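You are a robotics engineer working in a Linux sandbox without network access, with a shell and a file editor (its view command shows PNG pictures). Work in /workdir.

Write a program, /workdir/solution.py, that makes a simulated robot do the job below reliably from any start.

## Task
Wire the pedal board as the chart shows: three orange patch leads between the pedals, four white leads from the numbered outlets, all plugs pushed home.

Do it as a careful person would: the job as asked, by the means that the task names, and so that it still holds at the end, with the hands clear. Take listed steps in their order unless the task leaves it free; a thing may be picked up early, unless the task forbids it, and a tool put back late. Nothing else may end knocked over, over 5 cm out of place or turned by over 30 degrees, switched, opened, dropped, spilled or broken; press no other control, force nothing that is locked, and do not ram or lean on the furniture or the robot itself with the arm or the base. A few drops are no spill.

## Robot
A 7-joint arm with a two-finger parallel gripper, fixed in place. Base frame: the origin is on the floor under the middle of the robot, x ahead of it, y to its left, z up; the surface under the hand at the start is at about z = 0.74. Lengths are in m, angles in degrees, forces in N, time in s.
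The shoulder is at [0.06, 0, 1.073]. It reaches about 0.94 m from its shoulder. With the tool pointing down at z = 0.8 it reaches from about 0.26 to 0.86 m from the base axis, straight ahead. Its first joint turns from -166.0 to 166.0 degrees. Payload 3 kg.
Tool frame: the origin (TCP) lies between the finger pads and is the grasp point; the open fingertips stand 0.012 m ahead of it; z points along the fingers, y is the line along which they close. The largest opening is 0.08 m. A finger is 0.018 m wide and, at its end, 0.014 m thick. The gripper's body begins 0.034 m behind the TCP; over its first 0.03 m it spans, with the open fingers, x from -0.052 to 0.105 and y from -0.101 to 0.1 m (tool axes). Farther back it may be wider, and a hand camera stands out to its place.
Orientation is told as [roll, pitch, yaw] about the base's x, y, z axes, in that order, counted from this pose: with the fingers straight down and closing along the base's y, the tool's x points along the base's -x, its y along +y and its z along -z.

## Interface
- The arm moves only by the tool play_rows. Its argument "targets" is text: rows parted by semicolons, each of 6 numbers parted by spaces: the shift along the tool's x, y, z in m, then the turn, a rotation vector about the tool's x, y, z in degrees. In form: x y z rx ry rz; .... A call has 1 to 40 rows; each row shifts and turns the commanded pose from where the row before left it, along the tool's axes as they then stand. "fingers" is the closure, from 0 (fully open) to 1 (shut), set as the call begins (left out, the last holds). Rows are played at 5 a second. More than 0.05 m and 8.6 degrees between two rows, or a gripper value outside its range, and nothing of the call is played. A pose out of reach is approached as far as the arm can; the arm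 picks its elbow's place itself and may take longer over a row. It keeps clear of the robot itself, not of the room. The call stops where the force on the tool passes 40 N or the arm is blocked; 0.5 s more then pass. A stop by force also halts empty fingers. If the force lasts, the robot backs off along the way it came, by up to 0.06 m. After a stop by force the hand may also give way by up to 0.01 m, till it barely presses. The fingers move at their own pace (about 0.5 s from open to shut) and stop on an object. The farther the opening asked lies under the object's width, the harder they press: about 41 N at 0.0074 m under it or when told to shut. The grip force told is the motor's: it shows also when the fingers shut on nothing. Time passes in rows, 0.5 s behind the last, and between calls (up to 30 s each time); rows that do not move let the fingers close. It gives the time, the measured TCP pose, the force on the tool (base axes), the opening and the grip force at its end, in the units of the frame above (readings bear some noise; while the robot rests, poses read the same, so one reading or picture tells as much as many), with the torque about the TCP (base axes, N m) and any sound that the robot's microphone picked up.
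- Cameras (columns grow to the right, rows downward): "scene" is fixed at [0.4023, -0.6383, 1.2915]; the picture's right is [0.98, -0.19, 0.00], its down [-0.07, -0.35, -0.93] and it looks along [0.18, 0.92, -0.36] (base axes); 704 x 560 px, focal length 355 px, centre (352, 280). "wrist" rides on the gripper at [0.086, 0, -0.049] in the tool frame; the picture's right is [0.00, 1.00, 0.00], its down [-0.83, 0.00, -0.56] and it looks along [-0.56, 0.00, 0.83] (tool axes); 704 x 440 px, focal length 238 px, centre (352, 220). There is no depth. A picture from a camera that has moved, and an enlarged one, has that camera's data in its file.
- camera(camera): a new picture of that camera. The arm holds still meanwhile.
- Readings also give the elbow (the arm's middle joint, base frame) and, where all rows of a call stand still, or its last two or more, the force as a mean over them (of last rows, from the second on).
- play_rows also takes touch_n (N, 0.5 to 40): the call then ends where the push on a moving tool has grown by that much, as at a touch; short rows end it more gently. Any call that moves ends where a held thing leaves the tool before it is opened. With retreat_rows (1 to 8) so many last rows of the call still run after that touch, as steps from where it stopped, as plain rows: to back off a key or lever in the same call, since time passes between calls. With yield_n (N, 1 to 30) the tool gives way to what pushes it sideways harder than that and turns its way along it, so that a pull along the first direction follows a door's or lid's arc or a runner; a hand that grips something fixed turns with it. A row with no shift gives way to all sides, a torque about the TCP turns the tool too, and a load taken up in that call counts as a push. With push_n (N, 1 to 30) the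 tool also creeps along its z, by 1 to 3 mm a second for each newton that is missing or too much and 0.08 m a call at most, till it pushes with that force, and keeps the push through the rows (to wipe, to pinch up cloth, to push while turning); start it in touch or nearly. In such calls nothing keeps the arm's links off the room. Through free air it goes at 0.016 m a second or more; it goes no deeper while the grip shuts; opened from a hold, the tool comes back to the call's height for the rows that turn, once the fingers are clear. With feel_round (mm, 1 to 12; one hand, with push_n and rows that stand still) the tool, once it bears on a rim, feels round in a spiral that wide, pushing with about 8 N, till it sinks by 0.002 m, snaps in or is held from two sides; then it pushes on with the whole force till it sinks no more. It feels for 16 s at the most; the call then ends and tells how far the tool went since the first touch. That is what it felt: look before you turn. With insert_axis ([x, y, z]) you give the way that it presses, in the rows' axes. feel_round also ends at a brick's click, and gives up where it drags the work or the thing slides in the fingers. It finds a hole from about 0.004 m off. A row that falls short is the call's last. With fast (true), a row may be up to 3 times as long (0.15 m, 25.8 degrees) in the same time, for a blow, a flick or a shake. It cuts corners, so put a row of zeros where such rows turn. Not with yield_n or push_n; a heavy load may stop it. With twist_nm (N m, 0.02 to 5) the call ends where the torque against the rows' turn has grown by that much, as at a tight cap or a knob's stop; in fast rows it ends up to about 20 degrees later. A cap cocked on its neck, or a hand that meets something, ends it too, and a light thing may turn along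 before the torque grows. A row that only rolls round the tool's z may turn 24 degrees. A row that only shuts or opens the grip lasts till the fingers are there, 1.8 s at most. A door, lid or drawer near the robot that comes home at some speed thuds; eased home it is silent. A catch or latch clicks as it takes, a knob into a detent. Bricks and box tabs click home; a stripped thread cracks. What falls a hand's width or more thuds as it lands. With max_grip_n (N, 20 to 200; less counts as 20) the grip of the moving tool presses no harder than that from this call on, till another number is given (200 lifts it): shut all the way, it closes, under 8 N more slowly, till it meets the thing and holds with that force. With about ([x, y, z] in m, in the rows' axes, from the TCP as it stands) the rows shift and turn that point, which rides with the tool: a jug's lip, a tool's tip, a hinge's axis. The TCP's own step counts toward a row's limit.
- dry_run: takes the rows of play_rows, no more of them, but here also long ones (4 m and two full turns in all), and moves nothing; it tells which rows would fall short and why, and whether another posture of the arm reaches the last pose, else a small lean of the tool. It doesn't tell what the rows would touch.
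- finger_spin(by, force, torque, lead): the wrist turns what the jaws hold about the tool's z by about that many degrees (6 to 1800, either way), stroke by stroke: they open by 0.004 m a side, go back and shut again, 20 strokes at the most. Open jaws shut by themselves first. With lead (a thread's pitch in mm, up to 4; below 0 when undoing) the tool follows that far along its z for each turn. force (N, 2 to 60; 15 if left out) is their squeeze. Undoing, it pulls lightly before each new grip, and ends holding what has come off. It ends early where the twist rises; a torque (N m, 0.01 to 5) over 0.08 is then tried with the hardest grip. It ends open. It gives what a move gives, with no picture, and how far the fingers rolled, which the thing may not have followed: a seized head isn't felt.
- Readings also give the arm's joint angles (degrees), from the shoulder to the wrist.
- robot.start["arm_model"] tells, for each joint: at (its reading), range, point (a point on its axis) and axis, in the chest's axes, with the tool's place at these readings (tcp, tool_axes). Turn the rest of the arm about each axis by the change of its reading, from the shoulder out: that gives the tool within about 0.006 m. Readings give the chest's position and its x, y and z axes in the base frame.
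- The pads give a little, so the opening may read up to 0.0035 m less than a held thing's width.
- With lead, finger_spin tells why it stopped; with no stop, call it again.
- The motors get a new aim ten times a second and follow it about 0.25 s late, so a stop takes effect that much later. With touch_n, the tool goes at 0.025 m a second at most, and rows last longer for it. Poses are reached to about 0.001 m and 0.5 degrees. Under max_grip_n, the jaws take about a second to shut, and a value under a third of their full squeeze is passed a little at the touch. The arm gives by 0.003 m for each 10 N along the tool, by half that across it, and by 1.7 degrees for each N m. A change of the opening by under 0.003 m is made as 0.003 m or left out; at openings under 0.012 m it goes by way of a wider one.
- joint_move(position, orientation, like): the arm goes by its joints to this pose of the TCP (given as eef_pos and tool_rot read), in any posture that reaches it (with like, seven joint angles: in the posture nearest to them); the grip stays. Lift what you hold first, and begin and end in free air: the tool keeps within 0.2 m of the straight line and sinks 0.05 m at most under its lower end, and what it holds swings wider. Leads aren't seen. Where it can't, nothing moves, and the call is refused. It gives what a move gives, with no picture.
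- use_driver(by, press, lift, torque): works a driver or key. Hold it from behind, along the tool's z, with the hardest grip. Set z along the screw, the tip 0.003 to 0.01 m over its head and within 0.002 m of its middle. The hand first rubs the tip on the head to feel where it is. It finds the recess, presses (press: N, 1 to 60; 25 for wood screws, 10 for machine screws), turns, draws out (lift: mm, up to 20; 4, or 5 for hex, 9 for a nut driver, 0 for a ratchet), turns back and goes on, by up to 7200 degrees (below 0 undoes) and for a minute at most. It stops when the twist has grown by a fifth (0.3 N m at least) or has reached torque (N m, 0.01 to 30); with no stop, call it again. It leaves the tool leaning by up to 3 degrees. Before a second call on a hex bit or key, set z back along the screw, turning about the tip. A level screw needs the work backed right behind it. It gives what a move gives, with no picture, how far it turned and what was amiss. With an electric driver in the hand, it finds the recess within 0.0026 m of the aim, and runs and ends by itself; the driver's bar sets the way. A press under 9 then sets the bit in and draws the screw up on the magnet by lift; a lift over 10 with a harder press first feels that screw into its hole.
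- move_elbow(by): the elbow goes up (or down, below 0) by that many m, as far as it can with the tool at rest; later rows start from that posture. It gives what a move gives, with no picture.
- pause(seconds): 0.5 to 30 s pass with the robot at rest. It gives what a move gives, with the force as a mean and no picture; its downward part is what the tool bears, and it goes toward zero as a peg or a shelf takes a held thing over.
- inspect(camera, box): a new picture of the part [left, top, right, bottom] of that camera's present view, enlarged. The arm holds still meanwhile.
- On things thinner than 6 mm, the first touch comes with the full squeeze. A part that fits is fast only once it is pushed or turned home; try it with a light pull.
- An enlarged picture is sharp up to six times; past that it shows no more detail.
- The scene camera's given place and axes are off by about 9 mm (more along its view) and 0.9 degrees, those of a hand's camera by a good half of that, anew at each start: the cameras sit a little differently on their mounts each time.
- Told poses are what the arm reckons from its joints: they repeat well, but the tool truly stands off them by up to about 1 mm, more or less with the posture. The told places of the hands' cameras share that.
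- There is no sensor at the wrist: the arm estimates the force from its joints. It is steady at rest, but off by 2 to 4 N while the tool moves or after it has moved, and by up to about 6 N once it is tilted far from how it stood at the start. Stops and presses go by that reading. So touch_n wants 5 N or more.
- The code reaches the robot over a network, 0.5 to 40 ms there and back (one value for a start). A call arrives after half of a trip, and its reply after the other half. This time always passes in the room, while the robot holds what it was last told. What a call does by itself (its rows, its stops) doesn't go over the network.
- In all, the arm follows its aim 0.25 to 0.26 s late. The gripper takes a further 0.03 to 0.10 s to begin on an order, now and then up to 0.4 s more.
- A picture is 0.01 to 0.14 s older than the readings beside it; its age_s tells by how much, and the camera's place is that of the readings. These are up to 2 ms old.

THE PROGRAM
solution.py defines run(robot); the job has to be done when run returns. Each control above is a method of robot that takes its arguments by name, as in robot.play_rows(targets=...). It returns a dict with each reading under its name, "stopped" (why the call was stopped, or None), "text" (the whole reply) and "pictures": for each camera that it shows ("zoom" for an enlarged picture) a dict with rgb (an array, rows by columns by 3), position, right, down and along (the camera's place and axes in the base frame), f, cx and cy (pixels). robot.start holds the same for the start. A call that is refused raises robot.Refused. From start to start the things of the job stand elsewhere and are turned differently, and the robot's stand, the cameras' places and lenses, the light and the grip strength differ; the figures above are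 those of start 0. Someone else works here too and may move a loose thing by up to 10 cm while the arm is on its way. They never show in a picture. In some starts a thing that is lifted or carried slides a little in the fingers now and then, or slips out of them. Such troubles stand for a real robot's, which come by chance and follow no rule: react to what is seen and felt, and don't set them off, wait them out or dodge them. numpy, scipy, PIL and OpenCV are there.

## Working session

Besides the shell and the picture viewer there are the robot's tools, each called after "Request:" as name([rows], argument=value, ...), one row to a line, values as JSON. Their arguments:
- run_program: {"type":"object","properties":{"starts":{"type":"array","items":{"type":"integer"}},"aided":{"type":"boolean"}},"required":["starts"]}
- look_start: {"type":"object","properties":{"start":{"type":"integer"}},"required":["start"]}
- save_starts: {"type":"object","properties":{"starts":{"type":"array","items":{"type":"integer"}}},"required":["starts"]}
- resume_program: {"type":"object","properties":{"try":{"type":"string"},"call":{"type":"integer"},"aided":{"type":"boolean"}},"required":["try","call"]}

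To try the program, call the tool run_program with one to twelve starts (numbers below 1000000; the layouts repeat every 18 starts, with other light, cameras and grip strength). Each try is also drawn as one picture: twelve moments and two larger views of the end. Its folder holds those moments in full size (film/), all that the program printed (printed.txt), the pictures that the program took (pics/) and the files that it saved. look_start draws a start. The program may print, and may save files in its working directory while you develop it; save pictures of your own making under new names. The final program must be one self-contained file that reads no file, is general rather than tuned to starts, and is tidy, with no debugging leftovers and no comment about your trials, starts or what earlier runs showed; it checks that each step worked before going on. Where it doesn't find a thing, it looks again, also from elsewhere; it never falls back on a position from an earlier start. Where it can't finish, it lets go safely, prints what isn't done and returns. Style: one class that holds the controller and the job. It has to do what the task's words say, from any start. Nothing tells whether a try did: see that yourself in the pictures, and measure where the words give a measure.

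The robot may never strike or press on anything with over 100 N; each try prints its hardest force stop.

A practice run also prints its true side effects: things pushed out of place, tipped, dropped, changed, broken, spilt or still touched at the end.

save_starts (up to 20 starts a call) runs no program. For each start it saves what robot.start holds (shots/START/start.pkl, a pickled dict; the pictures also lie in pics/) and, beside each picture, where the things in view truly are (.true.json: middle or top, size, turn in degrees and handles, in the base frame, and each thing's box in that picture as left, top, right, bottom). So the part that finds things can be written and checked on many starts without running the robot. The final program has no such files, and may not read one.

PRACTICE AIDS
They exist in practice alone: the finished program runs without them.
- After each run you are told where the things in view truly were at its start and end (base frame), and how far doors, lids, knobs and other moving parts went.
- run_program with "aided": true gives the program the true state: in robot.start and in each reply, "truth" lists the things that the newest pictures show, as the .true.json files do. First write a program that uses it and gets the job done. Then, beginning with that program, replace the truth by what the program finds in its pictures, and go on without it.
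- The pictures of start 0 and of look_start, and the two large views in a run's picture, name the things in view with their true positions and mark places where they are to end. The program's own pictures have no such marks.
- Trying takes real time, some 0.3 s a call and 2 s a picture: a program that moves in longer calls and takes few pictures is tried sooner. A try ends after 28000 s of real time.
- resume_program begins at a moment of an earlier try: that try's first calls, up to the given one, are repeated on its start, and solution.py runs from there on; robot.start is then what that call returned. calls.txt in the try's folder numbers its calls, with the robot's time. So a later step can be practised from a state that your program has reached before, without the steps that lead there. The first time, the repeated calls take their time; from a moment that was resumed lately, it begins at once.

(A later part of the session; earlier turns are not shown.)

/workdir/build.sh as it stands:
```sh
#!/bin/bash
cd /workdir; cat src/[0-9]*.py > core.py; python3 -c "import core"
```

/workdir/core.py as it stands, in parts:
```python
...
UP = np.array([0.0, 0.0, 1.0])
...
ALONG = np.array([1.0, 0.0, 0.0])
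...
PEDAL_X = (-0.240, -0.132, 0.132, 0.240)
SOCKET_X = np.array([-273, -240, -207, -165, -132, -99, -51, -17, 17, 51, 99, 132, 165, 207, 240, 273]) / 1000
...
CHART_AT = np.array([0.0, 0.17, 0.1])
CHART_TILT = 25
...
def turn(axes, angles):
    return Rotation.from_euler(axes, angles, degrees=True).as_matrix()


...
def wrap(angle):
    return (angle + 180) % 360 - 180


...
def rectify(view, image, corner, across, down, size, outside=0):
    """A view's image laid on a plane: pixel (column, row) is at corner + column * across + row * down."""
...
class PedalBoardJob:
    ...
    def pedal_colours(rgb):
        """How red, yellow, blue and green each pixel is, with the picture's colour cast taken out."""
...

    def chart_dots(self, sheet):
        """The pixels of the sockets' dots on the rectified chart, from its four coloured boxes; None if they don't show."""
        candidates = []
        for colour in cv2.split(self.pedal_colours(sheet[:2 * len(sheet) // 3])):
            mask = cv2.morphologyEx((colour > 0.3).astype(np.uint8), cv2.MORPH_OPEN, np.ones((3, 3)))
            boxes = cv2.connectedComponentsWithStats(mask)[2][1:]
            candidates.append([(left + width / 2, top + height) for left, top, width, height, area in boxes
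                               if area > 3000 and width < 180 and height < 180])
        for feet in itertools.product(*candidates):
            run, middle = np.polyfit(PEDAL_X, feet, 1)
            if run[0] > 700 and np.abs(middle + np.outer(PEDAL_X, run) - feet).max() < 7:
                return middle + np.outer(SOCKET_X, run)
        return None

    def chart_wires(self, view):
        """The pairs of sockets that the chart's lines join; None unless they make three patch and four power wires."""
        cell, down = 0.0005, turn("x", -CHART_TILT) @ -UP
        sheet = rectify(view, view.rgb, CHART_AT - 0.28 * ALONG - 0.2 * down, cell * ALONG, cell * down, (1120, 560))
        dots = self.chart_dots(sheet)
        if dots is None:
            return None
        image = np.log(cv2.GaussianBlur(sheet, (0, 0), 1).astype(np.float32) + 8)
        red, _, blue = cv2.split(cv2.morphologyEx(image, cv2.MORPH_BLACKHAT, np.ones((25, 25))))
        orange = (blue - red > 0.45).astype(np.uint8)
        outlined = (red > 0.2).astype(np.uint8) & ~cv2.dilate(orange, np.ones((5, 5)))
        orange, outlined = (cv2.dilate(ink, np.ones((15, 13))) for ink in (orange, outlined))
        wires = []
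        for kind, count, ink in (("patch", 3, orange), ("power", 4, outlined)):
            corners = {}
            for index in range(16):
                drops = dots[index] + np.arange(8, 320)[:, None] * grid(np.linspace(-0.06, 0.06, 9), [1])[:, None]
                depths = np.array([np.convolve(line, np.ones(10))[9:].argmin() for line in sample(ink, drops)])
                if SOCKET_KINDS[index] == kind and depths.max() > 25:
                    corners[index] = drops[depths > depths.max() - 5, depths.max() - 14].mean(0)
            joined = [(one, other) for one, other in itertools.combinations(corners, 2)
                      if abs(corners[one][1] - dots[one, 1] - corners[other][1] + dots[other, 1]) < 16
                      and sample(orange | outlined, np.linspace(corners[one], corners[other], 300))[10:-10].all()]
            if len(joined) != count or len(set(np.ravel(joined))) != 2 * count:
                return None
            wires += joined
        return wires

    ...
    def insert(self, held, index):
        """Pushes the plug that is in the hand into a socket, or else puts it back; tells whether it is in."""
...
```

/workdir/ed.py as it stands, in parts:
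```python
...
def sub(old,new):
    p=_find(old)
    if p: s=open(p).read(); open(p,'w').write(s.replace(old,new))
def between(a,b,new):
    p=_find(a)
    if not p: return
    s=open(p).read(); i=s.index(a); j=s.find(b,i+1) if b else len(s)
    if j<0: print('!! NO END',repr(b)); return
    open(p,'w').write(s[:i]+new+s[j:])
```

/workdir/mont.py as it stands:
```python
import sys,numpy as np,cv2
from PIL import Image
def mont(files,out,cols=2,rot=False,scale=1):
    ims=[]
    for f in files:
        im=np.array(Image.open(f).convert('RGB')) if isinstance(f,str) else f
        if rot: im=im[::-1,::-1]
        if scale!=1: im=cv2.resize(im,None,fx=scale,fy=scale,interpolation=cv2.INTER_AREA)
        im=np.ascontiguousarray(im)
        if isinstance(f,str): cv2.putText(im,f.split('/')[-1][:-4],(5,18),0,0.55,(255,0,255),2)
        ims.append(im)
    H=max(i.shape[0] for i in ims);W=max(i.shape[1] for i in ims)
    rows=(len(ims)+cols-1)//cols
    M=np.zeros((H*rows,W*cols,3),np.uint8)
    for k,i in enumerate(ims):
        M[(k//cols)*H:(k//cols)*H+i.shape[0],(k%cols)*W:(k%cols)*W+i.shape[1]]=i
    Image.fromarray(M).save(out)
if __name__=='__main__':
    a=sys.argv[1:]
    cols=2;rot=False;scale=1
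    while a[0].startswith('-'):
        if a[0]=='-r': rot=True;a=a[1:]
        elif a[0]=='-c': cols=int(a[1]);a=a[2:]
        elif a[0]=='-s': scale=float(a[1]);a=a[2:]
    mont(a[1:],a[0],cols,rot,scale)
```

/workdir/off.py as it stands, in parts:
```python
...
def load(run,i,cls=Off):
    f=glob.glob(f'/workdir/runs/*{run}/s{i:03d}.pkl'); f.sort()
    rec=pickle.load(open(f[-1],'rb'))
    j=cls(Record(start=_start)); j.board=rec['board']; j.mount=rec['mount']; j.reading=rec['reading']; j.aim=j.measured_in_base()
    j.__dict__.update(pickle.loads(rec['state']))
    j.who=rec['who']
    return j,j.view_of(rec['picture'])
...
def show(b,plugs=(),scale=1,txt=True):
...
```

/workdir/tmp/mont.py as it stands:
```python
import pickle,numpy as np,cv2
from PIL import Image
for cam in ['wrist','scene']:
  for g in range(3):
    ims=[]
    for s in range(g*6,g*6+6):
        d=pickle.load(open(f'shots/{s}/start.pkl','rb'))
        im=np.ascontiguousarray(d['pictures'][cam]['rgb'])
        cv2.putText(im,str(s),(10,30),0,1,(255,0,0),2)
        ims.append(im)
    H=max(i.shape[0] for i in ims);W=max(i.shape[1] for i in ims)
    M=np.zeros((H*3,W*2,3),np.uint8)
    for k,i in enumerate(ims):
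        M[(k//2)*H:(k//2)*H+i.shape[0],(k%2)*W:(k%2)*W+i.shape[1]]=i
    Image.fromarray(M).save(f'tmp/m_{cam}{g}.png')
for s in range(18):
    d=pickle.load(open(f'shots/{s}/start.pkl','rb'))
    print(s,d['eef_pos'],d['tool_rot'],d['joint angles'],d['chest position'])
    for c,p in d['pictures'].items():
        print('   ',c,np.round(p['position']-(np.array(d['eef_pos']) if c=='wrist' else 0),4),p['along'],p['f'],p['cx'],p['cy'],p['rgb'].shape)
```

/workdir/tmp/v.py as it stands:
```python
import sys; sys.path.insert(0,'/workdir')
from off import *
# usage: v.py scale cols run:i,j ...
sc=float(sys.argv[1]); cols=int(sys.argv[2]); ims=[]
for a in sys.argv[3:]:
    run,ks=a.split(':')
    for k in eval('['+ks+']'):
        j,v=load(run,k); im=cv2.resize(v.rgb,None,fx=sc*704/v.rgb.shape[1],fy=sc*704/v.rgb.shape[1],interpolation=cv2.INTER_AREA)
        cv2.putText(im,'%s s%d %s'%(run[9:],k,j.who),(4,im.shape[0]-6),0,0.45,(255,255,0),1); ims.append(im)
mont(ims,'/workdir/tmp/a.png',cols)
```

```bash
cd /workdir && cat src/30_fit.py src/40_leads.py
```

```text
    # ------------------------------------------------------------------ a plug's exact pose

    @staticmethod
    def outline(kind, held):
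        """Edge points of a plug and their tangents, as (along, toward the eye, sideways), with weights."""
        shape = PLUGS[kind]
        edge = shape.half - 0.001
        points, tangents, weights = [], [], []
        for along, radius, span, weight in ((-shape.boot, 0.003, 90, 0.7), (-shape.half, shape.collar, 60, 0.9),
                                            (-edge, shape.radius, 105, 1.0), (edge, shape.radius, 60, 1.6),
                                            (shape.tip - 0.0025, shape.pin, 60, 0.3)):
            for angle in np.radians(np.arange(-span, span + 1, 15)):
                points.append([along, radius * np.cos(angle), radius * np.sin(angle)])
                tangents.append([0, -np.sin(angle), np.cos(angle)])
                weights.append(weight)
        for begin, end, count, weight in (((-shape.boot, 0.003), (-shape.half, 0.004), 4, 1.0),
                                          ((-edge, shape.radius), (edge, shape.radius), 0 if held else 10, 1.0),
                                          ((0.026, shape.pin), (0.043, shape.pin), 4 if kind == "patch" else 0, 0.5)):
            run = np.subtract(end, begin)
            for share, side in itertools.product(np.linspace(0.1, 0.9, count), (-1, 1)):
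                along, radius = begin + share * run
                points.append([along, 0, side * radius])
                tangents.append([run[0], 0, side * run[1]])
                weights.append(weight)
        return np.array(points), unit(np.array(tangents)), np.array(weights) / np.sum(weights)

    @staticmethod
    def edge_field(view, grain):
        """Edges of a picture as doubled-angle vectors, of a length near one wherever an edge is distinct."""
        image = cv2.GaussianBlur(np.log(view.rgb.astype(np.float32) + 12), (0, 0), grain)
        gx, gy = (cv2.Sobel(image, -1, *order, scale=grain / 8) for order in ((1, 0), (0, 1)))
        xx, yy, xy = (gx * gx).sum(2), (gy * gy).sum(2), (gx * gy).sum(2)
        strength = np.sqrt(xx + yy) + 1e-6
        scale = strength * (strength + 0.04)
        return cv2.merge([(yy - xx) / scale, -2 * xy / scale])

    def outline_match(self, view, field, outline, places, axes):
        """How well each of many poses of a plug lies on the edges of a view."""
        points, tangents, weights = outline
        sideways = unit(np.cross(axes, view.at - places))
        frames = np.stack([axes, np.cross(sideways, axes), sideways], 1)
        spots = places[:, None] + points @ frames
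        pixels = project(view, spots)
        dx, dy = np.moveaxis(project(view, spots + 0.0005 * tangents @ frames) - pixels, -1, 0)
        edges = sample(field, pixels)
        return ((edges[..., 0] * (dx * dx - dy * dy) + edges[..., 1] * 2 * dx * dy) / (dx * dx + dy * dy + 1e-9)) @ weights

    def fit_outline(self, views, kind, pose_of, spread, held=False):
        """Searches, coarse to fine, the offsets for which pose_of lays a plug on the edges; gives them and the match."""
        outline = self.outline(kind, held)
        middle = pose_of(np.zeros((1, len(spread))))[0][0]
        scales = [view.f / np.linalg.norm(middle - view.at) for view in views]
        fields = [self.edge_field(view, max(0.00012 * scale, 0.9)) for view, scale in zip(views, scales)]
        random = np.random.default_rng(0)
        offsets = random.normal(size=(4000, len(spread))) * spread
        offsets[0] = 0
        for blur in (0.0005, 0.0004, 0.0003, 0.0002, 0.00015, 0.0001, 0.0001, 0.0001, 0.0001):
            places, axes = pose_of(offsets)
            match = np.mean([self.outline_match(view, cv2.GaussianBlur(field, (0, 0), blur * scale), outline, places, axes)
                             for view, field, scale in zip(views, fields, scales)], 0)
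            order = np.argsort(0.003 * np.square(offsets / spread).sum(1) - match)[:30]
            best, score = offsets[order], match[order[0]]
            parents = best[random.integers(30, size=(3, 500))]
            jitter = random.normal(size=parents[0].shape) * np.array(spread) * blur / 0.005
            offsets = np.vstack([best, parents[0] + 0.6 * (parents[1] - parents[2]) + jitter])
        return best[:8].mean(0), score

    def fit_lying(self, views, plug):
        """A plug's pose from close views, starting from a rough one in the first.  Cords may raise it or tip it."""
        sight = views[0].at - plug.at

        def pose_of(offsets):
            pitch = np.radians(offsets[:, 4:])
            places = plug.at + offsets[:, :3] @ [ALONG, INTO, sight / sight[2]]
            return places, direction(plug.heading + offsets[:, 3]) * np.cos(pitch) + UP * np.sin(pitch)

        offsets, match = self.fit_outline(views, plug.kind, pose_of, (0.0012, 0.0012, 0.002, 2.5, 4))
        if match < 0.45:
            raised, better = self.fit_outline(views, plug.kind, pose_of, (0.002, 0.002, 0.007, 5, 18))
            if better > match + 0.05:
                offsets, match = raised, better
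        return Record(kind=plug.kind, at=pose_of(offsets[None])[0][0], heading=plug.heading + offsets[3], pitch=offsets[4],
                      match=match, cord=plug.cord)

    def fit_held(self, view, held, spread):
        """Where a plug sits between the fingers: its middle in the tool's frame and the lean that levels it."""
        position, axes = self.pose()
        view = Record(**{**vars(view), "at": (view.at - position) @ axes, "axes": axes.T @ view.axes})

        def pose_of(offsets):
            lean = np.radians(held.lean + offsets[:, 3])
            return held.at + offsets[:, :3], np.column_stack([-np.cos(lean), np.zeros_like(lean), np.sin(lean)])

        offsets, match = self.fit_outline([view], held.kind, pose_of, spread, held=True)
        return Record(kind=held.kind, at=held.at + offsets[:3], lean=held.lean + offsets[3], match=match)

    def fit_seated(self, view, index):
        """How far the plug in a socket stands out from its home; None if no plug shows there."""
        plug = self.seated(index)
        pin = PLUGS[plug.kind].tip - PLUGS[plug.kind].half

        def pose_of(offsets):
            out = np.clip(0.002 + offsets[:, :1], -0.008, pin)
            axes = unit(INTO + np.radians(offsets[:, 3:]) @ [ALONG, UP] * (1 + 3 * np.maximum(out, 0) / pin))
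            return SOCKETS[index] + offsets[:, 1:3] @ [ALONG, UP] - (out + PLUGS[plug.kind].half) * axes, axes

        offsets, match = self.fit_outline([view], plug.kind, pose_of, (pin / 3, 0.001, 0.0002, 0.7, 0.7))
        return 0.002 + offsets[0] if match > 0.4 else None

    # ------------------------------------------------------------------ finding the leads

    @staticmethod
    def map_bench(views, middle, size, cell):
        """Lays views of one pose on the bench and tells for each cell how orange, pale and covered it is."""
        corner = np.array([middle[0] - size[0] / 2, middle[1] + size[1] / 2, MAP_Z])
        cells = (int(size[0] / cell), int(size[1] / cell))
        image = seen = None
        for view in views:
            layer = rectify(view, view.rgb.astype(np.float32) + 8, corner, cell * ALONG, -cell * INTO, cells)
            inside = cv2.erode((layer.min(2) >= 8).astype(np.uint8), np.ones((3, 3))) > 0
            if image is None:
                image, seen = layer, inside
            elif (inside & seen).any():
                image[inside] = layer[inside] * np.median(image[inside & seen] / layer[inside & seen], 0)
                seen |= inside
        x, y = corner[0] + cell * np.arange(cells[0]), corner[1] - cell * np.arange(cells[1])[:, None]
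        seen &= y < -0.012
        inner = seen & (np.abs(x) < BOARD_HALF - 0.02) & (y > -0.23)
        inner = inner if inner.sum() > 0.1 * seen.sum() else seen
        red, green, blue = cv2.split(np.log(cv2.GaussianBlur(np.maximum(image, 8), (0, 0), 0.7)))
        local, plain, bare = [], seen, seen
        for layer, within in ((red - blue, 0.09), (green - blue, 0.07), (np.minimum(red, blue), 0.9)):
            layer = np.where(seen, layer - np.median(layer[inner]), 0).astype(np.float32)
            steps = np.clip(128.5 + 100 * layer, 0, 255).astype(np.uint8)
            level = (cv2.medianBlur(steps, int(0.025 / cell) * 2 + 1) - np.float32(128)) / 100
            local.append(layer - level)
            plain, bare = plain & (np.abs(level) < within), bare & (np.abs(layer) < within)
        _, parts = cv2.connectedComponents(plain.astype(np.uint8))
        bare = bare & (parts == np.bincount(parts[plain & inner], minlength=1).argmax()) & (np.abs(local[2]) < 0.15)
        bare = cv2.morphologyEx(bare.astype(np.uint8), cv2.MORPH_OPEN, np.ones((int(0.012 / cell),) * 2))
        top = np.zeros(seen.shape, np.uint8)
        if bare.any():
            cv2.fillConvexPoly(top, cv2.convexHull(cv2.findNonZero(bare)), 1)
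        orange, pale = ramp(local[0], 0.45, 0.8), ramp(local[2], 0.1, 0.34)
        covered = np.maximum(ramp(local[0], 0.06, 0.15), pale)
        return Record(corner=corner, cell=cell, eye=views[0].at, image=image, seen=seen.astype(np.float32), top=top > 0,
                      orange=orange, pale=pale, covered=covered, metal=(covered * (1 - orange) + pale) / 2,
                      wired={kind: np.zeros_like(pale) for kind in PLUGS})

    @staticmethod
    def on_map(bench, layer, points, outside=0):
        return sample(layer, (points[..., :2] - bench.corner[:2]) * [1, -1] / bench.cell, outside)

    def on_top(self, points):
        """Which of some points lie over the bench."""
        return self.on_map(self.bench, self.bench.top.view(np.uint8), points) > 0

    @staticmethod
    def draw_on_map(bench, layer, line, value, width):
        cells = ((line[:, :2] - bench.corner[:2]) * [1, -1] / bench.cell * 16).round().astype(np.int32)
        cv2.polylines(layer, [cells], False, value, round(width / bench.cell), shift=4)

    @staticmethod
    def seen_at(bench, point):
        """Where a raised point shows on a map."""
        return bench.eye + (point - bench.eye) * (bench.eye[2] - MAP_Z) / (bench.eye[2] - point[..., 2:])

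    def plug_match(self, bench, kind, poses):
        """How much the map looks like a plug at each pose (x, y, heading), 0 to 1."""
        along = direction(poses[:, 2])[:, None, :2]
        across = along[..., ::-1] * [1, -1]

        def share(layer, lengthwise, sideways):
            spots = grid(lengthwise, sideways) / 1000
            return self.on_map(bench, layer, poses[:, None, :2] + spots[:, :1] * along + spots[:, 1:] * across).mean(1)

        if kind == "patch":
            parts = ((3, share(bench.metal, np.linspace(-14, 14, 6), [-5, -2, 2, 5])),
                     (3, share(bench.orange, [-28, -24, -21, -18], [-1.5, 1.5])),
                     (1.5, share(np.maximum(bench.covered, 0.3), [20, 26, 32, 38, 43], [-1.2, 1.2])),
                     (1, 1 - share(bench.pale, [19, 23], [-5.5, 5.5])),
                     (1, 1 - share(bench.orange, [-13, -10], [-2, 2])),
                     (1, 1 - share(bench.covered, np.linspace(-14, 14, 4), [-9.5, 9.5]) * 0.8))
        else:
            parts = ((6, share(bench.pale, np.linspace(-11, 11, 5), [-4.2, -1.5, 1.5, 4.2])),
                     (3, share(bench.pale, [-31, -27, -23, -19, -16], [-0.6, 0.6])),
                     (2.5, 1 - share(bench.pale, [16.5, 19, 26], [-3, 0, 3])),
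                     (1, 1 - share(bench.pale, [-27, -23], [-5.5, 5.5])),
                     (1, 1 - share(bench.pale, np.linspace(-11, 11, 4), [-8.5, 8.5]) * 0.8))
        return np.exp(sum(weight * np.log(0.05 + 0.95 * part) for weight, part in parts) / 5)

    def find_plugs(self, bench, kinds):
        """The plugs of some kinds that lie on a map, best first."""
        stride = int(0.002 / bench.cell)
        blobs = bench.top & (cv2.GaussianBlur(bench.covered, (0, 0), 0.003 / bench.cell) > 0.75) & (
            cv2.GaussianBlur(bench.pale, (0, 0), 0.006 / bench.cell) > 0.25)
        spots = np.argwhere(blobs[::stride, ::stride])[:, ::-1] * [1, -1] * stride * bench.cell + bench.corner[:2]
        if not len(spots):
            return []
        found = []
        nudges = grid(*[np.linspace(-0.002, 0.002, 9)] * 2, np.linspace(-6, 6, 9))
        for kind in kinds:
            headings = np.arange(-180, 180, 10)
            match = np.array([self.plug_match(bench, kind, np.column_stack([spots, np.full(len(spots), heading)]))
                              for heading in headings])
            poses, match = np.column_stack([spots, headings[match.argmax(0)]]), match.max(0)
            while match.max() > 0.15:
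                near = poses[match.argmax()] + nudges
                fine = self.plug_match(bench, kind, near)
                x, y, heading = near[fine > 0.97 * fine.max()].mean(0)
                found.append(Record(kind=kind, at=np.array([x, y, PLUGS[kind].radius]), heading=wrap(heading), pitch=0.0,
                                    match=fine.max(), socket=None))
                match[np.linalg.norm(spots - poses[match.argmax(), :2], axis=1) < 0.009] = 0
        plugs = []
        boots = [Record(at=self.seen_at(bench, SOCKETS[index] - 0.035 * INTO), heading=0.0) for index in self.filled]
        for plug in sorted(found, key=lambda plug: -plug.match):
            rivals = [other for other in plugs if self.overlap(plug, other)]
            if any(other.kind == plug.kind for other in rivals) or (
                    plug.match < 0.7 and any(self.overlap(plug, boot) for boot in boots)):
                continue
            plug.match *= 0.7 if rivals else 1
            if plug.match > 0.3:
                plugs.append(plug)
        return sorted(plugs, key=lambda plug: -plug.match)

    @staticmethod
    def overlap(one, other):
        lines = [plug.at[:2] + np.linspace(-0.012, 0.012, 7)[:, None] * direction(plug.heading)[:2] for plug in (one, other)]
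        return np.linalg.norm(lines[0][:, None] - lines[1], axis=2).min() < 0.006

    def cord_end(self, bench, plug):
        """Where a plug's cord begins on a map, and the heading in which it leaves."""
        point = self.seen_at(bench, plug.at - PLUGS[plug.kind].boot * direction(plug.heading))
        return np.array([point[0], point[1], plug.heading + 180])

    def trace_cord(self, bench, kind, begin, ends=(), length=CORD_LENGTH):
        """Follows a cord for its length; gives the cost and the trail to each of the ends and, last, to anywhere."""
        own = bench.orange if kind == "patch" else bench.pale
        support = cv2.GaussianBlur(own, (0, 0), 0.0008 / bench.cell) + 0.25 * bench.covered * (1 - own) + 0.2 * (1 - bench.seen)
        toll = 0.6 * bench.wired[kind] - np.log(np.clip(support, 0.03, 0.8) / 0.8).astype(np.float32)
        step, turns = 0.005, np.array([-45, -30, -19, -11, -5, 0, 5, 11, 19, 30, 45])
        ends = np.reshape(ends, (-1, 3))
        trails = (begin + grid([-0.002, 0, 0.002], [-0.002, 0, 0.002], [-10, 0, 10]))[:, None]
        costs, best = np.zeros(len(trails)), [Record(cost=np.inf)] * (len(ends) + 1)
        for run in np.arange(step, length + 0.04, step):
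            headings = (trails[:, -1, 2:] + turns).ravel()
            stride = step * direction(headings)[:, :2]
            places = np.repeat(trails[:, -1, :2], len(turns), 0) + stride
            costs = (costs[:, None] + (turns / 20) ** 2).ravel() + 0.5 * (
                self.on_map(bench, toll, places, 1.4) + self.on_map(bench, toll, places - stride / 2, 1.4))
            states = np.column_stack([places, headings])
            order = np.argsort(costs)
            keys = np.round(states[order] / [0.002, 0.002, 12]).astype(np.int64) % [1000, 1000, 30] @ [30000, 30, 1]
            order = order[np.sort(np.unique(keys, return_index=True)[1])[:250]]
            states, costs = states[order], costs[order]
            trails = np.concatenate([trails[order // len(turns)], states[:, None]], 1)
            if run > length - 0.06:
                miss = np.square((states[:, None, :2] - ends[:, :2]) / 0.005).sum(2)
                miss += np.square(wrap(states[:, 2:] + 180 - ends[:, 2]) / 30)
                totals = costs + np.pad(miss.T, ((0, 1), (0, 0))) + ((run - length) / 0.015) ** 2
                best = [Record(cost=total.min(), trail=trails[total.argmin()]) if total.min() < old.cost else old
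                        for old, total in zip(best, totals)]
        return best

    def pair_plugs(self, bench, kind, plugs):
        """Pairs loose plugs, and those of half-made wires, by their cords and by how they were paired before.
        A plug without a partner gets an unseen one where its cord seems to end."""
        wires = [wire for wire in self.wires if SOCKET_KINDS[wire[0]] == kind and not self.filled.issuperset(wire)]
        ends = [self.seated(index) for wire in wires for index in wire if index in self.filled]
        fixed = len(ends)
        ends += [plug for plug in plugs if plug.kind == kind][:2 * len(wires) - fixed + 3]
        if not ends:
            return []
        starts = np.array([self.cord_end(bench, plug) for plug in ends])
        traces = [self.trace_cord(bench, kind, start, starts) for start in starts]
        lengths = np.array([[trace.cost for trace in row] for row in traces])
        before = np.array([next((number for number, lead in enumerate(self.leads) for end in lead.ends if end.match > 0
                                 and end.kind == kind and np.linalg.norm(end.at - plug.at) < 0.012), np.nan) for plug in ends])
        doubts = np.array([-12 * np.log(min(plug.match / 0.8, 1)) for plug in ends])
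        both, apart = doubts + doubts[:, None], np.abs(before - before[:, None])
        costs = np.minimum(np.minimum(lengths[:, :-1], lengths[:, :-1].T), (48 if len(wires) == 1 else 70) + 4 * both)
        costs += both + 6 * (apart > 0.5) - 6 * (apart < 0.5)
        costs[:fixed, :fixed] = np.inf
        costs[np.linalg.norm(starts[:, None, :2] - starts[:, :2], axis=2) > CORD_LENGTH] = np.inf
        singles = np.where(np.arange(len(ends)) < fixed, np.minimum(40 + 0.6 * lengths[:, -1], 56),
                           44 + 3 * doubts + 0.3 * lengths[:, -1])

        @functools.cache
        def cheapest(left, count):
            if count == 0 or not left:
                return 62 * count, ()
            first, rest = left[0], left[1:]
            options = [cheapest(rest, count)] if first >= fixed else []
            for second in rest + (-1,):
                cost, pairs = cheapest(tuple(other for other in rest if other != second), count - 1)
                options.append((cost + (singles[first] if second < 0 else costs[first, second]), pairs + ((first, second),)))
            return min(options)

        leads = []
        for first, second in cheapest(tuple(range(len(ends))), len(wires))[1]:
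            if second >= 0 and lengths[second, first] < lengths[first, second]:
                first, second = second, first
            plug, trace = ends[first], traces[first][second]
            x, y, heading = trace.trail[-1]
            other = ends[second] if second >= 0 else Record(
                kind=kind, at=np.array([x, y, PLUGS[kind].radius]) + PLUGS[kind].boot * direction(heading),
                heading=wrap(heading), pitch=0.0, match=0.0, socket=None)
            plug.cord, other.cord = trace.trail, trace.trail[::-1] + [0, 0, 180]
            if trace.cost > 40:
                plug.cord = traces[first][-1].trail
                other.cord = traces[second][-1].trail if second >= 0 else other.cord
            leads.append(Record(kind=kind, ends=sorted([plug, other], key=lambda end: end.at[0]), trace=trace.cost))
        return leads

    @staticmethod
    def seated(index):
        """The plug as it sits when it is home in a socket."""
        kind = SOCKET_KINDS[index]
        return Record(kind=kind, at=SOCKETS[index] - PLUGS[kind].half * INTO, heading=0.0, pitch=0.0, match=1.0, socket=index)

    def trace_wires(self):
        """The trails of the finished wires from each of their sockets.  Marks them on the map, and notes those
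        whose cord is seen to run from the one socket to the other."""
        bench, trails = self.bench, {}
        traces = {wire: self.trace_cord(bench, SOCKET_KINDS[wire[0]], self.cord_end(bench, self.seated(wire[0])),
                                        [self.cord_end(bench, self.seated(wire[1]))], 1.05 * CORD_LENGTH)[0]
                  for wire in filter(self.filled.issuperset, self.wires)}
        for wire, trace in traces.items():
            trails.update(zip(wire, (trace.trail[:39], trace.trail[::-1][:39])))
            if trace.cost < 40:
                self.traced.add(wire)
                self.draw_on_map(bench, bench.wired[SOCKET_KINDS[wire[0]]], trace.trail, 1, 0.006)
        return trails

    def arch(self, trail):
        """Points in space along the trail of a seated plug's cord, which leaves it level and sinks to the bench."""
        heights = np.maximum(SOCKET_Z - 0.00085 * np.arange(len(trail)), MAP_Z)[:, None]
        share = (heights - MAP_Z) / (self.bench.eye[2] - MAP_Z)
        return np.hstack([trail[:, :2] + share * (self.bench.eye[:2] - trail[:, :2]), heights])

    def look_down(self, eye, lean, **options):
        """Brings the camera to a place, or as far behind it as reach calls for, and points it at what lies below."""
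        for ease in range(0, 40, 3):
            axes = attitude(0, lean + ease)
            position = eye - axes @ CAMERA_AT - eye[2] * np.tan(np.radians(0.8 * ease)) * INTO
            if self.stretch(position, axes) < MAX_STRETCH - 0.005:
                break
        self.travel((position, axes), **options)

    def look_over(self, aside=0.0):
        """Checks the board's place, maps the bench and brings the list of leads up to date; tells whether it could."""
        self.get_clear()
        for _ in range(4):
            self.look_down(OVERVIEW, -22)
            view = self.shoot()
            if self.follow_board(view.picture):
                break
        else:
            return False
        if aside:
            self.look_down(OVERVIEW + aside * ALONG, -22)
            view = self.shoot()
        views = [view] + [self.shoot_at(np.array([side, -0.16, 0]), 2.1) for side in (-0.19, 0.19)]
        self.bench = self.map_bench(views, (0, -0.21), (0.92, 0.46), 0.001)
        trails = self.trace_wires()
        kinds = sorted({SOCKET_KINDS[wire[0]] for wire in self.wires if not self.filled.issuperset(wire)})
        plugs = self.find_plugs(self.bench, kinds)
        self.leads = [lead for kind in kinds for lead in self.pair_plugs(self.bench, kind, plugs)]
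        trails.update({end.socket: end.cord[:40] for lead in self.leads for end in lead.ends if end.socket is not None})
        self.arches = {index: self.arch(trail) for index, trail in trails.items()}
        return True
```

```bash
cd /workdir && cat tmp/chart.py; python3 tmp/v.py 0.66 3 018_start87:6,7,8 018_start89:6,7,8; cat off.py | head -80
```

```text
import sys,re; sys.path.insert(0,'/workdir')
from off import *
ims=[]
for d in sorted(glob.glob('runs/'+sys.argv[1])):
  for n in re.findall(r'CHART s(\d+)',open(d+'/log.txt').read()):
    run=d[5:]; j,v=load(run,int(n))
    cell, down = 0.0005, turn("x", -CHART_TILT) @ -UP
    sheet = rectify(v, v.rgb, CHART_AT - 0.28 * ALONG - 0.2 * down, cell * ALONG, cell * down, (1120, 560))
    dots=j.chart_dots(sheet); print(run,n,dots is not None,j.chart_wires(v))
    if dots is not None:
        for p in dots: cv2.circle(sheet,tuple(p.round().astype(int).tolist()),5,(0,255,0),-1)
    cv2.putText(sheet,run[9:]+' '+n,(4,540),0,1.5,(255,0,0),3); ims.append(cv2.resize(sheet,None,fx=.31,fy=.31,interpolation=cv2.INTER_AREA))
mont(ims,'tmp/a.png',4)
import sys; sys.path.insert(0,'/workdir')
from devjob import *
from mont import mont
from PIL import Image
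import glob,os
_start=pickle.load(open('/workdir/shots/0/start.pkl','rb'))
class Off(PedalBoardJob):
    harm=8
    def say(s,*a): print(*a)
def load(run,i,cls=Off):
    f=glob.glob(f'/workdir/runs/*{run}/s{i:03d}.pkl'); f.sort()
    rec=pickle.load(open(f[-1],'rb'))
    j=cls(Record(start=_start)); j.board=rec['board']; j.mount=rec['mount']; j.reading=rec['reading']; j.aim=j.measured_in_base()
    j.__dict__.update(pickle.loads(rec['state']))
    j.who=rec['who']
    return j,j.view_of(rec['picture'])
def ortho(v,z=0.004,cell=0.001,box=(-.38,.38,-.38,0.0),im=None):
    return rectify(v,v.rgb if im is None else im,np.array([box[0],box[3],z]),cell*ALONG,-cell*INTO,(int((box[1]-box[0])/cell),int((box[3]-box[2])/cell)))
def draw_plug(j,v,im,kind,at,axis,held=False,col=(0,255,0),scale=1):
    pts,_,_=j.outline(kind,held); s=unit(np.cross(axis,v.at-at)); F=np.stack([axis,np.cross(s,axis),s])
    for p in project(v,at+pts@F): cv2.circle(im,(int(round(((p[0]+.5)*scale-.5)*16)),int(round(((p[1]+.5)*scale-.5)*16))),20,col,-1,cv2.LINE_AA,4)
def held_pose(j,h):
    p,R=j.pose(); a=np.radians(h.lean); return p+R@h.at,R@np.array([-np.cos(a),np.radians(getattr(h,'skew',0)),np.sin(a)])
def axis_of(pl):
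    a=np.radians(pl.pitch); return direction(np.float64(pl.heading))*np.cos(a)+UP*np.sin(a)
def crop(im,c,w,h):
    return cv2.getRectSubPix(im,(w,h),(float(c[0]),float(c[1])))
def show(b,plugs=(),scale=1,txt=True):
    im=np.clip((b.image-8)*120/np.median(b.image[...,2]),0,255).astype(np.uint8)
    if scale!=1: im=cv2.resize(im,None,fx=scale,fy=scale)
    px=lambda p: tuple(int(round(t)) for t in (p[:2]-b.corner[:2])*[1,-1]/b.cell*scale)
    for k,p in enumerate(plugs):
        g=PLUGS[p.kind]; d=direction(np.float64(p.heading)); c=(255,0,255) if p.kind=='patch' else (0,200,0)
        cv2.line(im,px(p.at),px(p.at+g.tip*d),c,1); cv2.circle(im,px(p.at),2,c,-1)
        if txt: cv2.putText(im,'%s'%(getattr(p,'label',None) or '%.2f'%p.match),px(p.at+[0.006,0,0]),0,0.4,(255,255,0),1)
    return im
def truth_plugs(j,run,i):
    f=sorted(glob.glob(f'/workdir/runs/*{run}/s{i:03d}.pkl'))[-1]; rec=pickle.load(open(f,'rb'))
    return [(t['name'].split()[0],j.to_board(np.array(t['centre']),np.eye(3))[0],wrap(t['yaw']-180-j.board[3]),t.get('tilt')) for t in rec.get('truth',[]) if 'plug' in t['name']]
```

View /workdir/tmp/a.png

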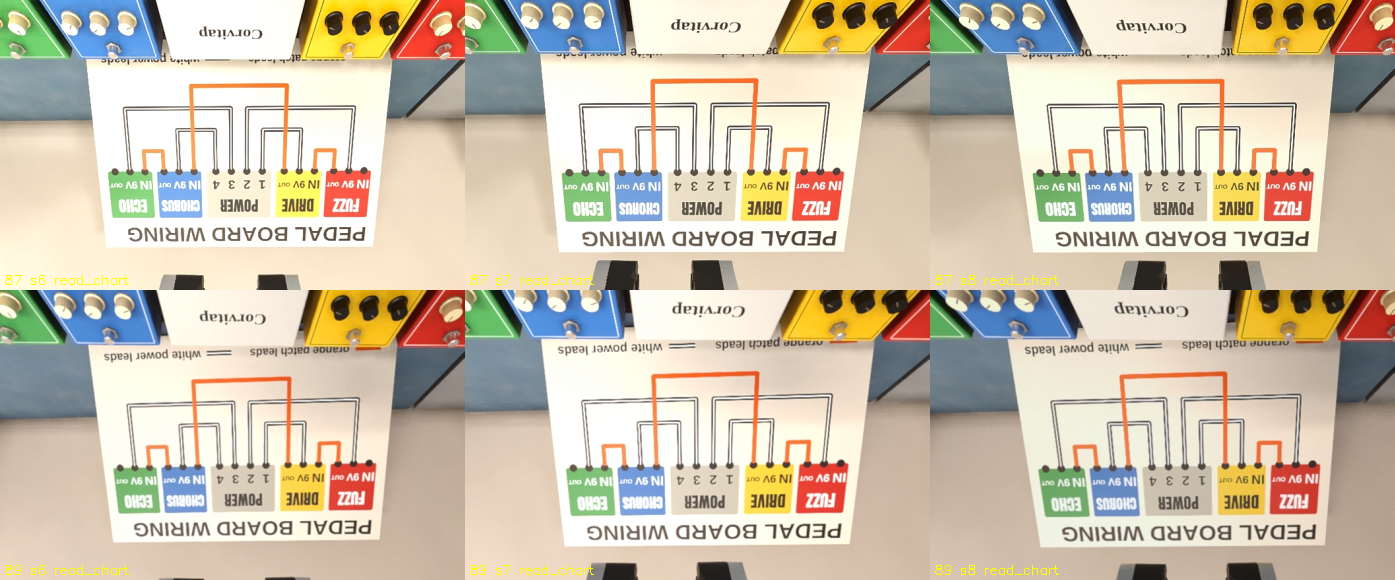

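```bash
cd /workdir && python3 tmp/chart.py '018_start8[79]*'; cat > tmp/chart2.py <<'EOF'
import sys,re; sys.path.insert(0,'/workdir')
from off import *
ims=[]
for run,n in (('018_start87',6),('018_start89',6),('018_start89',8),('018_start84',6)):
    j,v=load(run,int(n))
    cell, down = 0.0005, turn("x", -CHART_TILT) @ -UP
    sheet = rectify(v, v.rgb, CHART_AT - 0.28 * ALONG - 0.2 * down, cell * ALONG, cell * down, (1120, 560))
    c=j.pedal_colours(sheet[:2*len(sheet)//3])
    m=np.zeros(sheet.shape,np.uint8)
    for k,col in enumerate(((255,0,0),(255,255,0),(0,0,255),(0,255,0))):
        m[:len(c)][c[...,k]>0.3]=col
    ims+= [cv2.resize(x,None,fx=.55,fy=.55,interpolation=cv2.INTER_AREA) for x in (sheet,m)]
mont(ims,'tmp/a.png',2)
EOF
python3 tmp/chart2.py
```

```text
018_start87 6 False None
018_start87 7 False None
018_start87 8 False None
018_start87 9 False None
018_start87 10 False None
018_start89 6 False None
018_start89 7 False None
018_start89 8 False None
018_start89 9 False None
018_start89 10 False None
```

View /workdir/tmp/a.png

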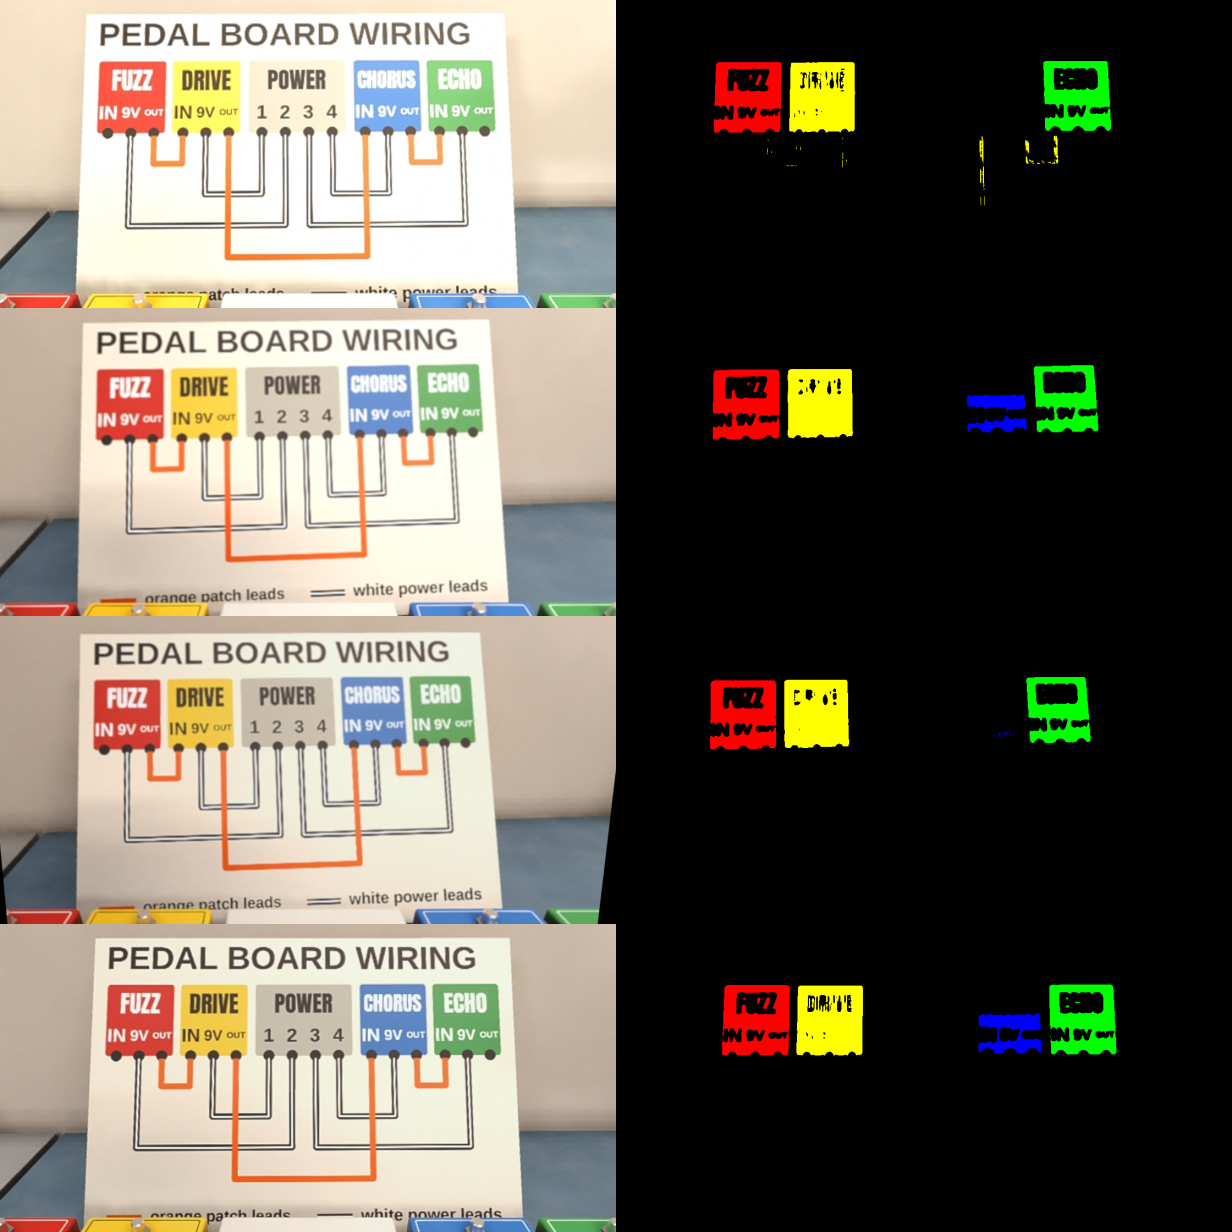

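```bash
cd /workdir && cp -r src tmp/src_v6 && cat ed.py && cat > /tmp/e.py <<'EOF'
from ed import *
between('    def chart_dots(self, sheet):','    def chart_wires(self, view):','''    @staticmethod
    def chart_dots(sheet):
        """The pixels of the sockets' dots on the rectified chart, from its four coloured boxes; None if they don't show."""
        image = cv2.GaussianBlur(sheet, (0, 0), 1).astype(np.float32)
        paper = np.percentile(image[100:460, 250:870].reshape(-1, 3), 70, axis=0)
        hue, saturation, _ = cv2.split(cv2.cvtColor(image / np.float32(paper), cv2.COLOR_RGB2HSV))
        for least in (0.3, 0.2, 0.4):
            candidates = []
            for middle, within in ((0, 14), (50, 15), (215, 35), (130, 40)):
                mask = ((np.abs(wrap(hue - middle)) < within) & (saturation > least)).astype(np.uint8)
                mask = cv2.morphologyEx(mask, cv2.MORPH_CLOSE, np.ones((7, 7)))
                boxes = cv2.connectedComponentsWithStats(cv2.morphologyEx(mask, cv2.MORPH_OPEN, np.ones((3, 13))))[2][1:]
                candidates.append([(left + width / 2, top + height) for left, top, width, height, area in boxes
                                   if area > 2500 and width < 180 and height < 180])
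            for feet in itertools.product(*candidates):
                run, middle = np.polyfit(PEDAL_X, feet, 1)
                if run[0] > 700 and np.abs(middle + np.outer(PEDAL_X, run) - feet).max() < 7:
                    return middle + np.outer(SOCKET_X, run)
        return None

''')
sub('np.linspace(-0.06, 0.06, 9)','np.linspace(-0.09, 0.09, 13)')
EOF
cp /tmp/e.py tmp/e.py && PYTHONPATH=. python3 tmp/e.py && ./build.sh && cat > tmp/chart3.py <<'EOF'
import sys,re; sys.path.insert(0,'/workdir')
from off import *
good=sorted([(2,3),(5,10),(12,13),(1,7),(4,6),(9,11),(8,14)])
rng=np.random.default_rng(0)
import collections
cnt=collections.Counter()
for d in sorted(glob.glob('runs/0*')):
  if not os.path.exists(d+'/log.txt'): continue
  for n in re.findall(r'CHART s(\d+)',open(d+'/log.txt').read()):
    run=d[5:]
    try: j,v=load(run,int(n))
    except Exception as e: continue
    rgb=v.rgb.copy(); res=[]
    for k in range(5):
        if k:
            im=rgb.astype(np.float32)/255
            im=(im*rng.uniform(.7,1.2)*rng.uniform(.93,1.07,3))**rng.uniform(.85,1.15)
            im=cv2.GaussianBlur(im.astype(np.float32),(0,0),rng.uniform(.2,1.1))+rng.normal(size=im.shape)*rng.uniform(0,.02)
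            v.rgb=np.clip(im*255,0,255).astype(np.uint8)
        w=j.chart_wires(v)
        cell, down = 0.0005, turn("x", -CHART_TILT) @ -UP
        r='.' if w and sorted(w)==good else 'W' if w else 'D' if j.chart_dots(rectify(v, v.rgb, CHART_AT - 0.28 * ALONG - 0.2 * down, cell * ALONG, cell * down, (1120, 560))) is None else 'n'
        if r!='.': cv2.imwrite('tmp/cf_%s_%s_%d.png'%(run,n,k),v.rgb[...,::-1])
        res.append(r); cnt[k>0,r]+=1
    if set(res)!={'.'}: print(run,n,''.join(res))
print(cnt)
EOF
rm -f tmp/cf_*; python3 tmp/chart3.py
```

```text
import glob
def _find(text):
    hits=[p for p in sorted(glob.glob('/workdir/src/[0-9]*.py')) if text in open(p).read()]
    if len(hits)!=1: print('!! MISMATCH',len(hits),repr(text[:70])); return None
    return hits[0]
def sub(old,new):
    p=_find(old)
    if p: s=open(p).read(); open(p,'w').write(s.replace(old,new))
def between(a,b,new):
    p=_find(a)
    if not p: return
    s=open(p).read(); i=s.index(a); j=s.find(b,i+1) if b else len(s)
    if j<0: print('!! NO END',repr(b)); return
    open(p,'w').write(s[:i]+new+s[j:])
010_start54 5 nnnnn
010_start55 5 nnnDn
010_start56 5 nnnnn
010_start57 6 nnnnn
010_start58 5 nnnnn
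010_start59 5 nnDnn
010_start60 8 nnnnn
010_start61 5 nnn.D
010_start62 5 nnnnn
010_start65 5 nnnnn
010_start68 5 nnnnn
010_start71 4 nnnnn
011_start73 6 nDnnn
011_start74 6 nnDDD
011_start75 6 DDDDD
012_start78 8 ..n..
017_start79 6 ...n.
017_start79 8 ....n
017_start81 7 ...n.
018_start85 8 ....n
018_start86 6 ..n..
018_start87 6 nnnnn
018_start87 8 ..n..
018_start87 10 ...n.
018_start89 6 .nn.n
018_start89 7 ..nnn
018_start89 8 ...n.
018_start91 7 ..D..
018_start91 8 ..n..
018_start91 10 .n.D.
Counter({(True, '.'): 194, (True, 'n'): 69, (False, '.'): 53, (False, 'n'): 15, (True, 'D'): 13, (False, 'D'): 1})
```

```bash
cd /workdir && cat > tmp/chart4.py <<'EOF'
import sys,re; sys.path.insert(0,'/workdir')
from off import *
ims=[]
for run,n,k in (('018_start87',6,0),('018_start89',6,1),('018_start89',7,2),('018_start91',7,2),('018_start85',8,4),('017_start79',6,3)):
    j,v=load(run,int(n)); v.rgb=cv2.imread('tmp/cf_%s_%s_%d.png'%(run,n,k))[...,::-1].copy()
    cell, down = 0.0005, turn("x", -CHART_TILT) @ -UP
    sheet = rectify(v, v.rgb, CHART_AT - 0.28 * ALONG - 0.2 * down, cell * ALONG, cell * down, (1120, 560))
    dots=j.chart_dots(sheet)
    image = np.log(cv2.GaussianBlur(sheet, (0, 0), 1).astype(np.float32) + 8)
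    red, _, blue = cv2.split(cv2.morphologyEx(image, cv2.MORPH_BLACKHAT, np.ones((25, 25))))
    orange = (blue - red > 0.45).astype(np.uint8)
    outlined = (red > 0.2).astype(np.uint8) & ~cv2.dilate(orange, np.ones((5, 5)))
    m=np.dstack([orange*255,outlined*255,outlined*255])
    if dots is not None:
        for p in dots: cv2.circle(m,tuple(p.round().astype(int).tolist()),5,(0,255,0),-1)
    ims+= [cv2.resize(x[:,100:1000],None,fx=.42,fy=.42,interpolation=cv2.INTER_AREA) for x in (sheet,m)]
mont(ims,'tmp/a.png',4)
EOF
python3 tmp/chart4.py
```

```text
(no output)
```

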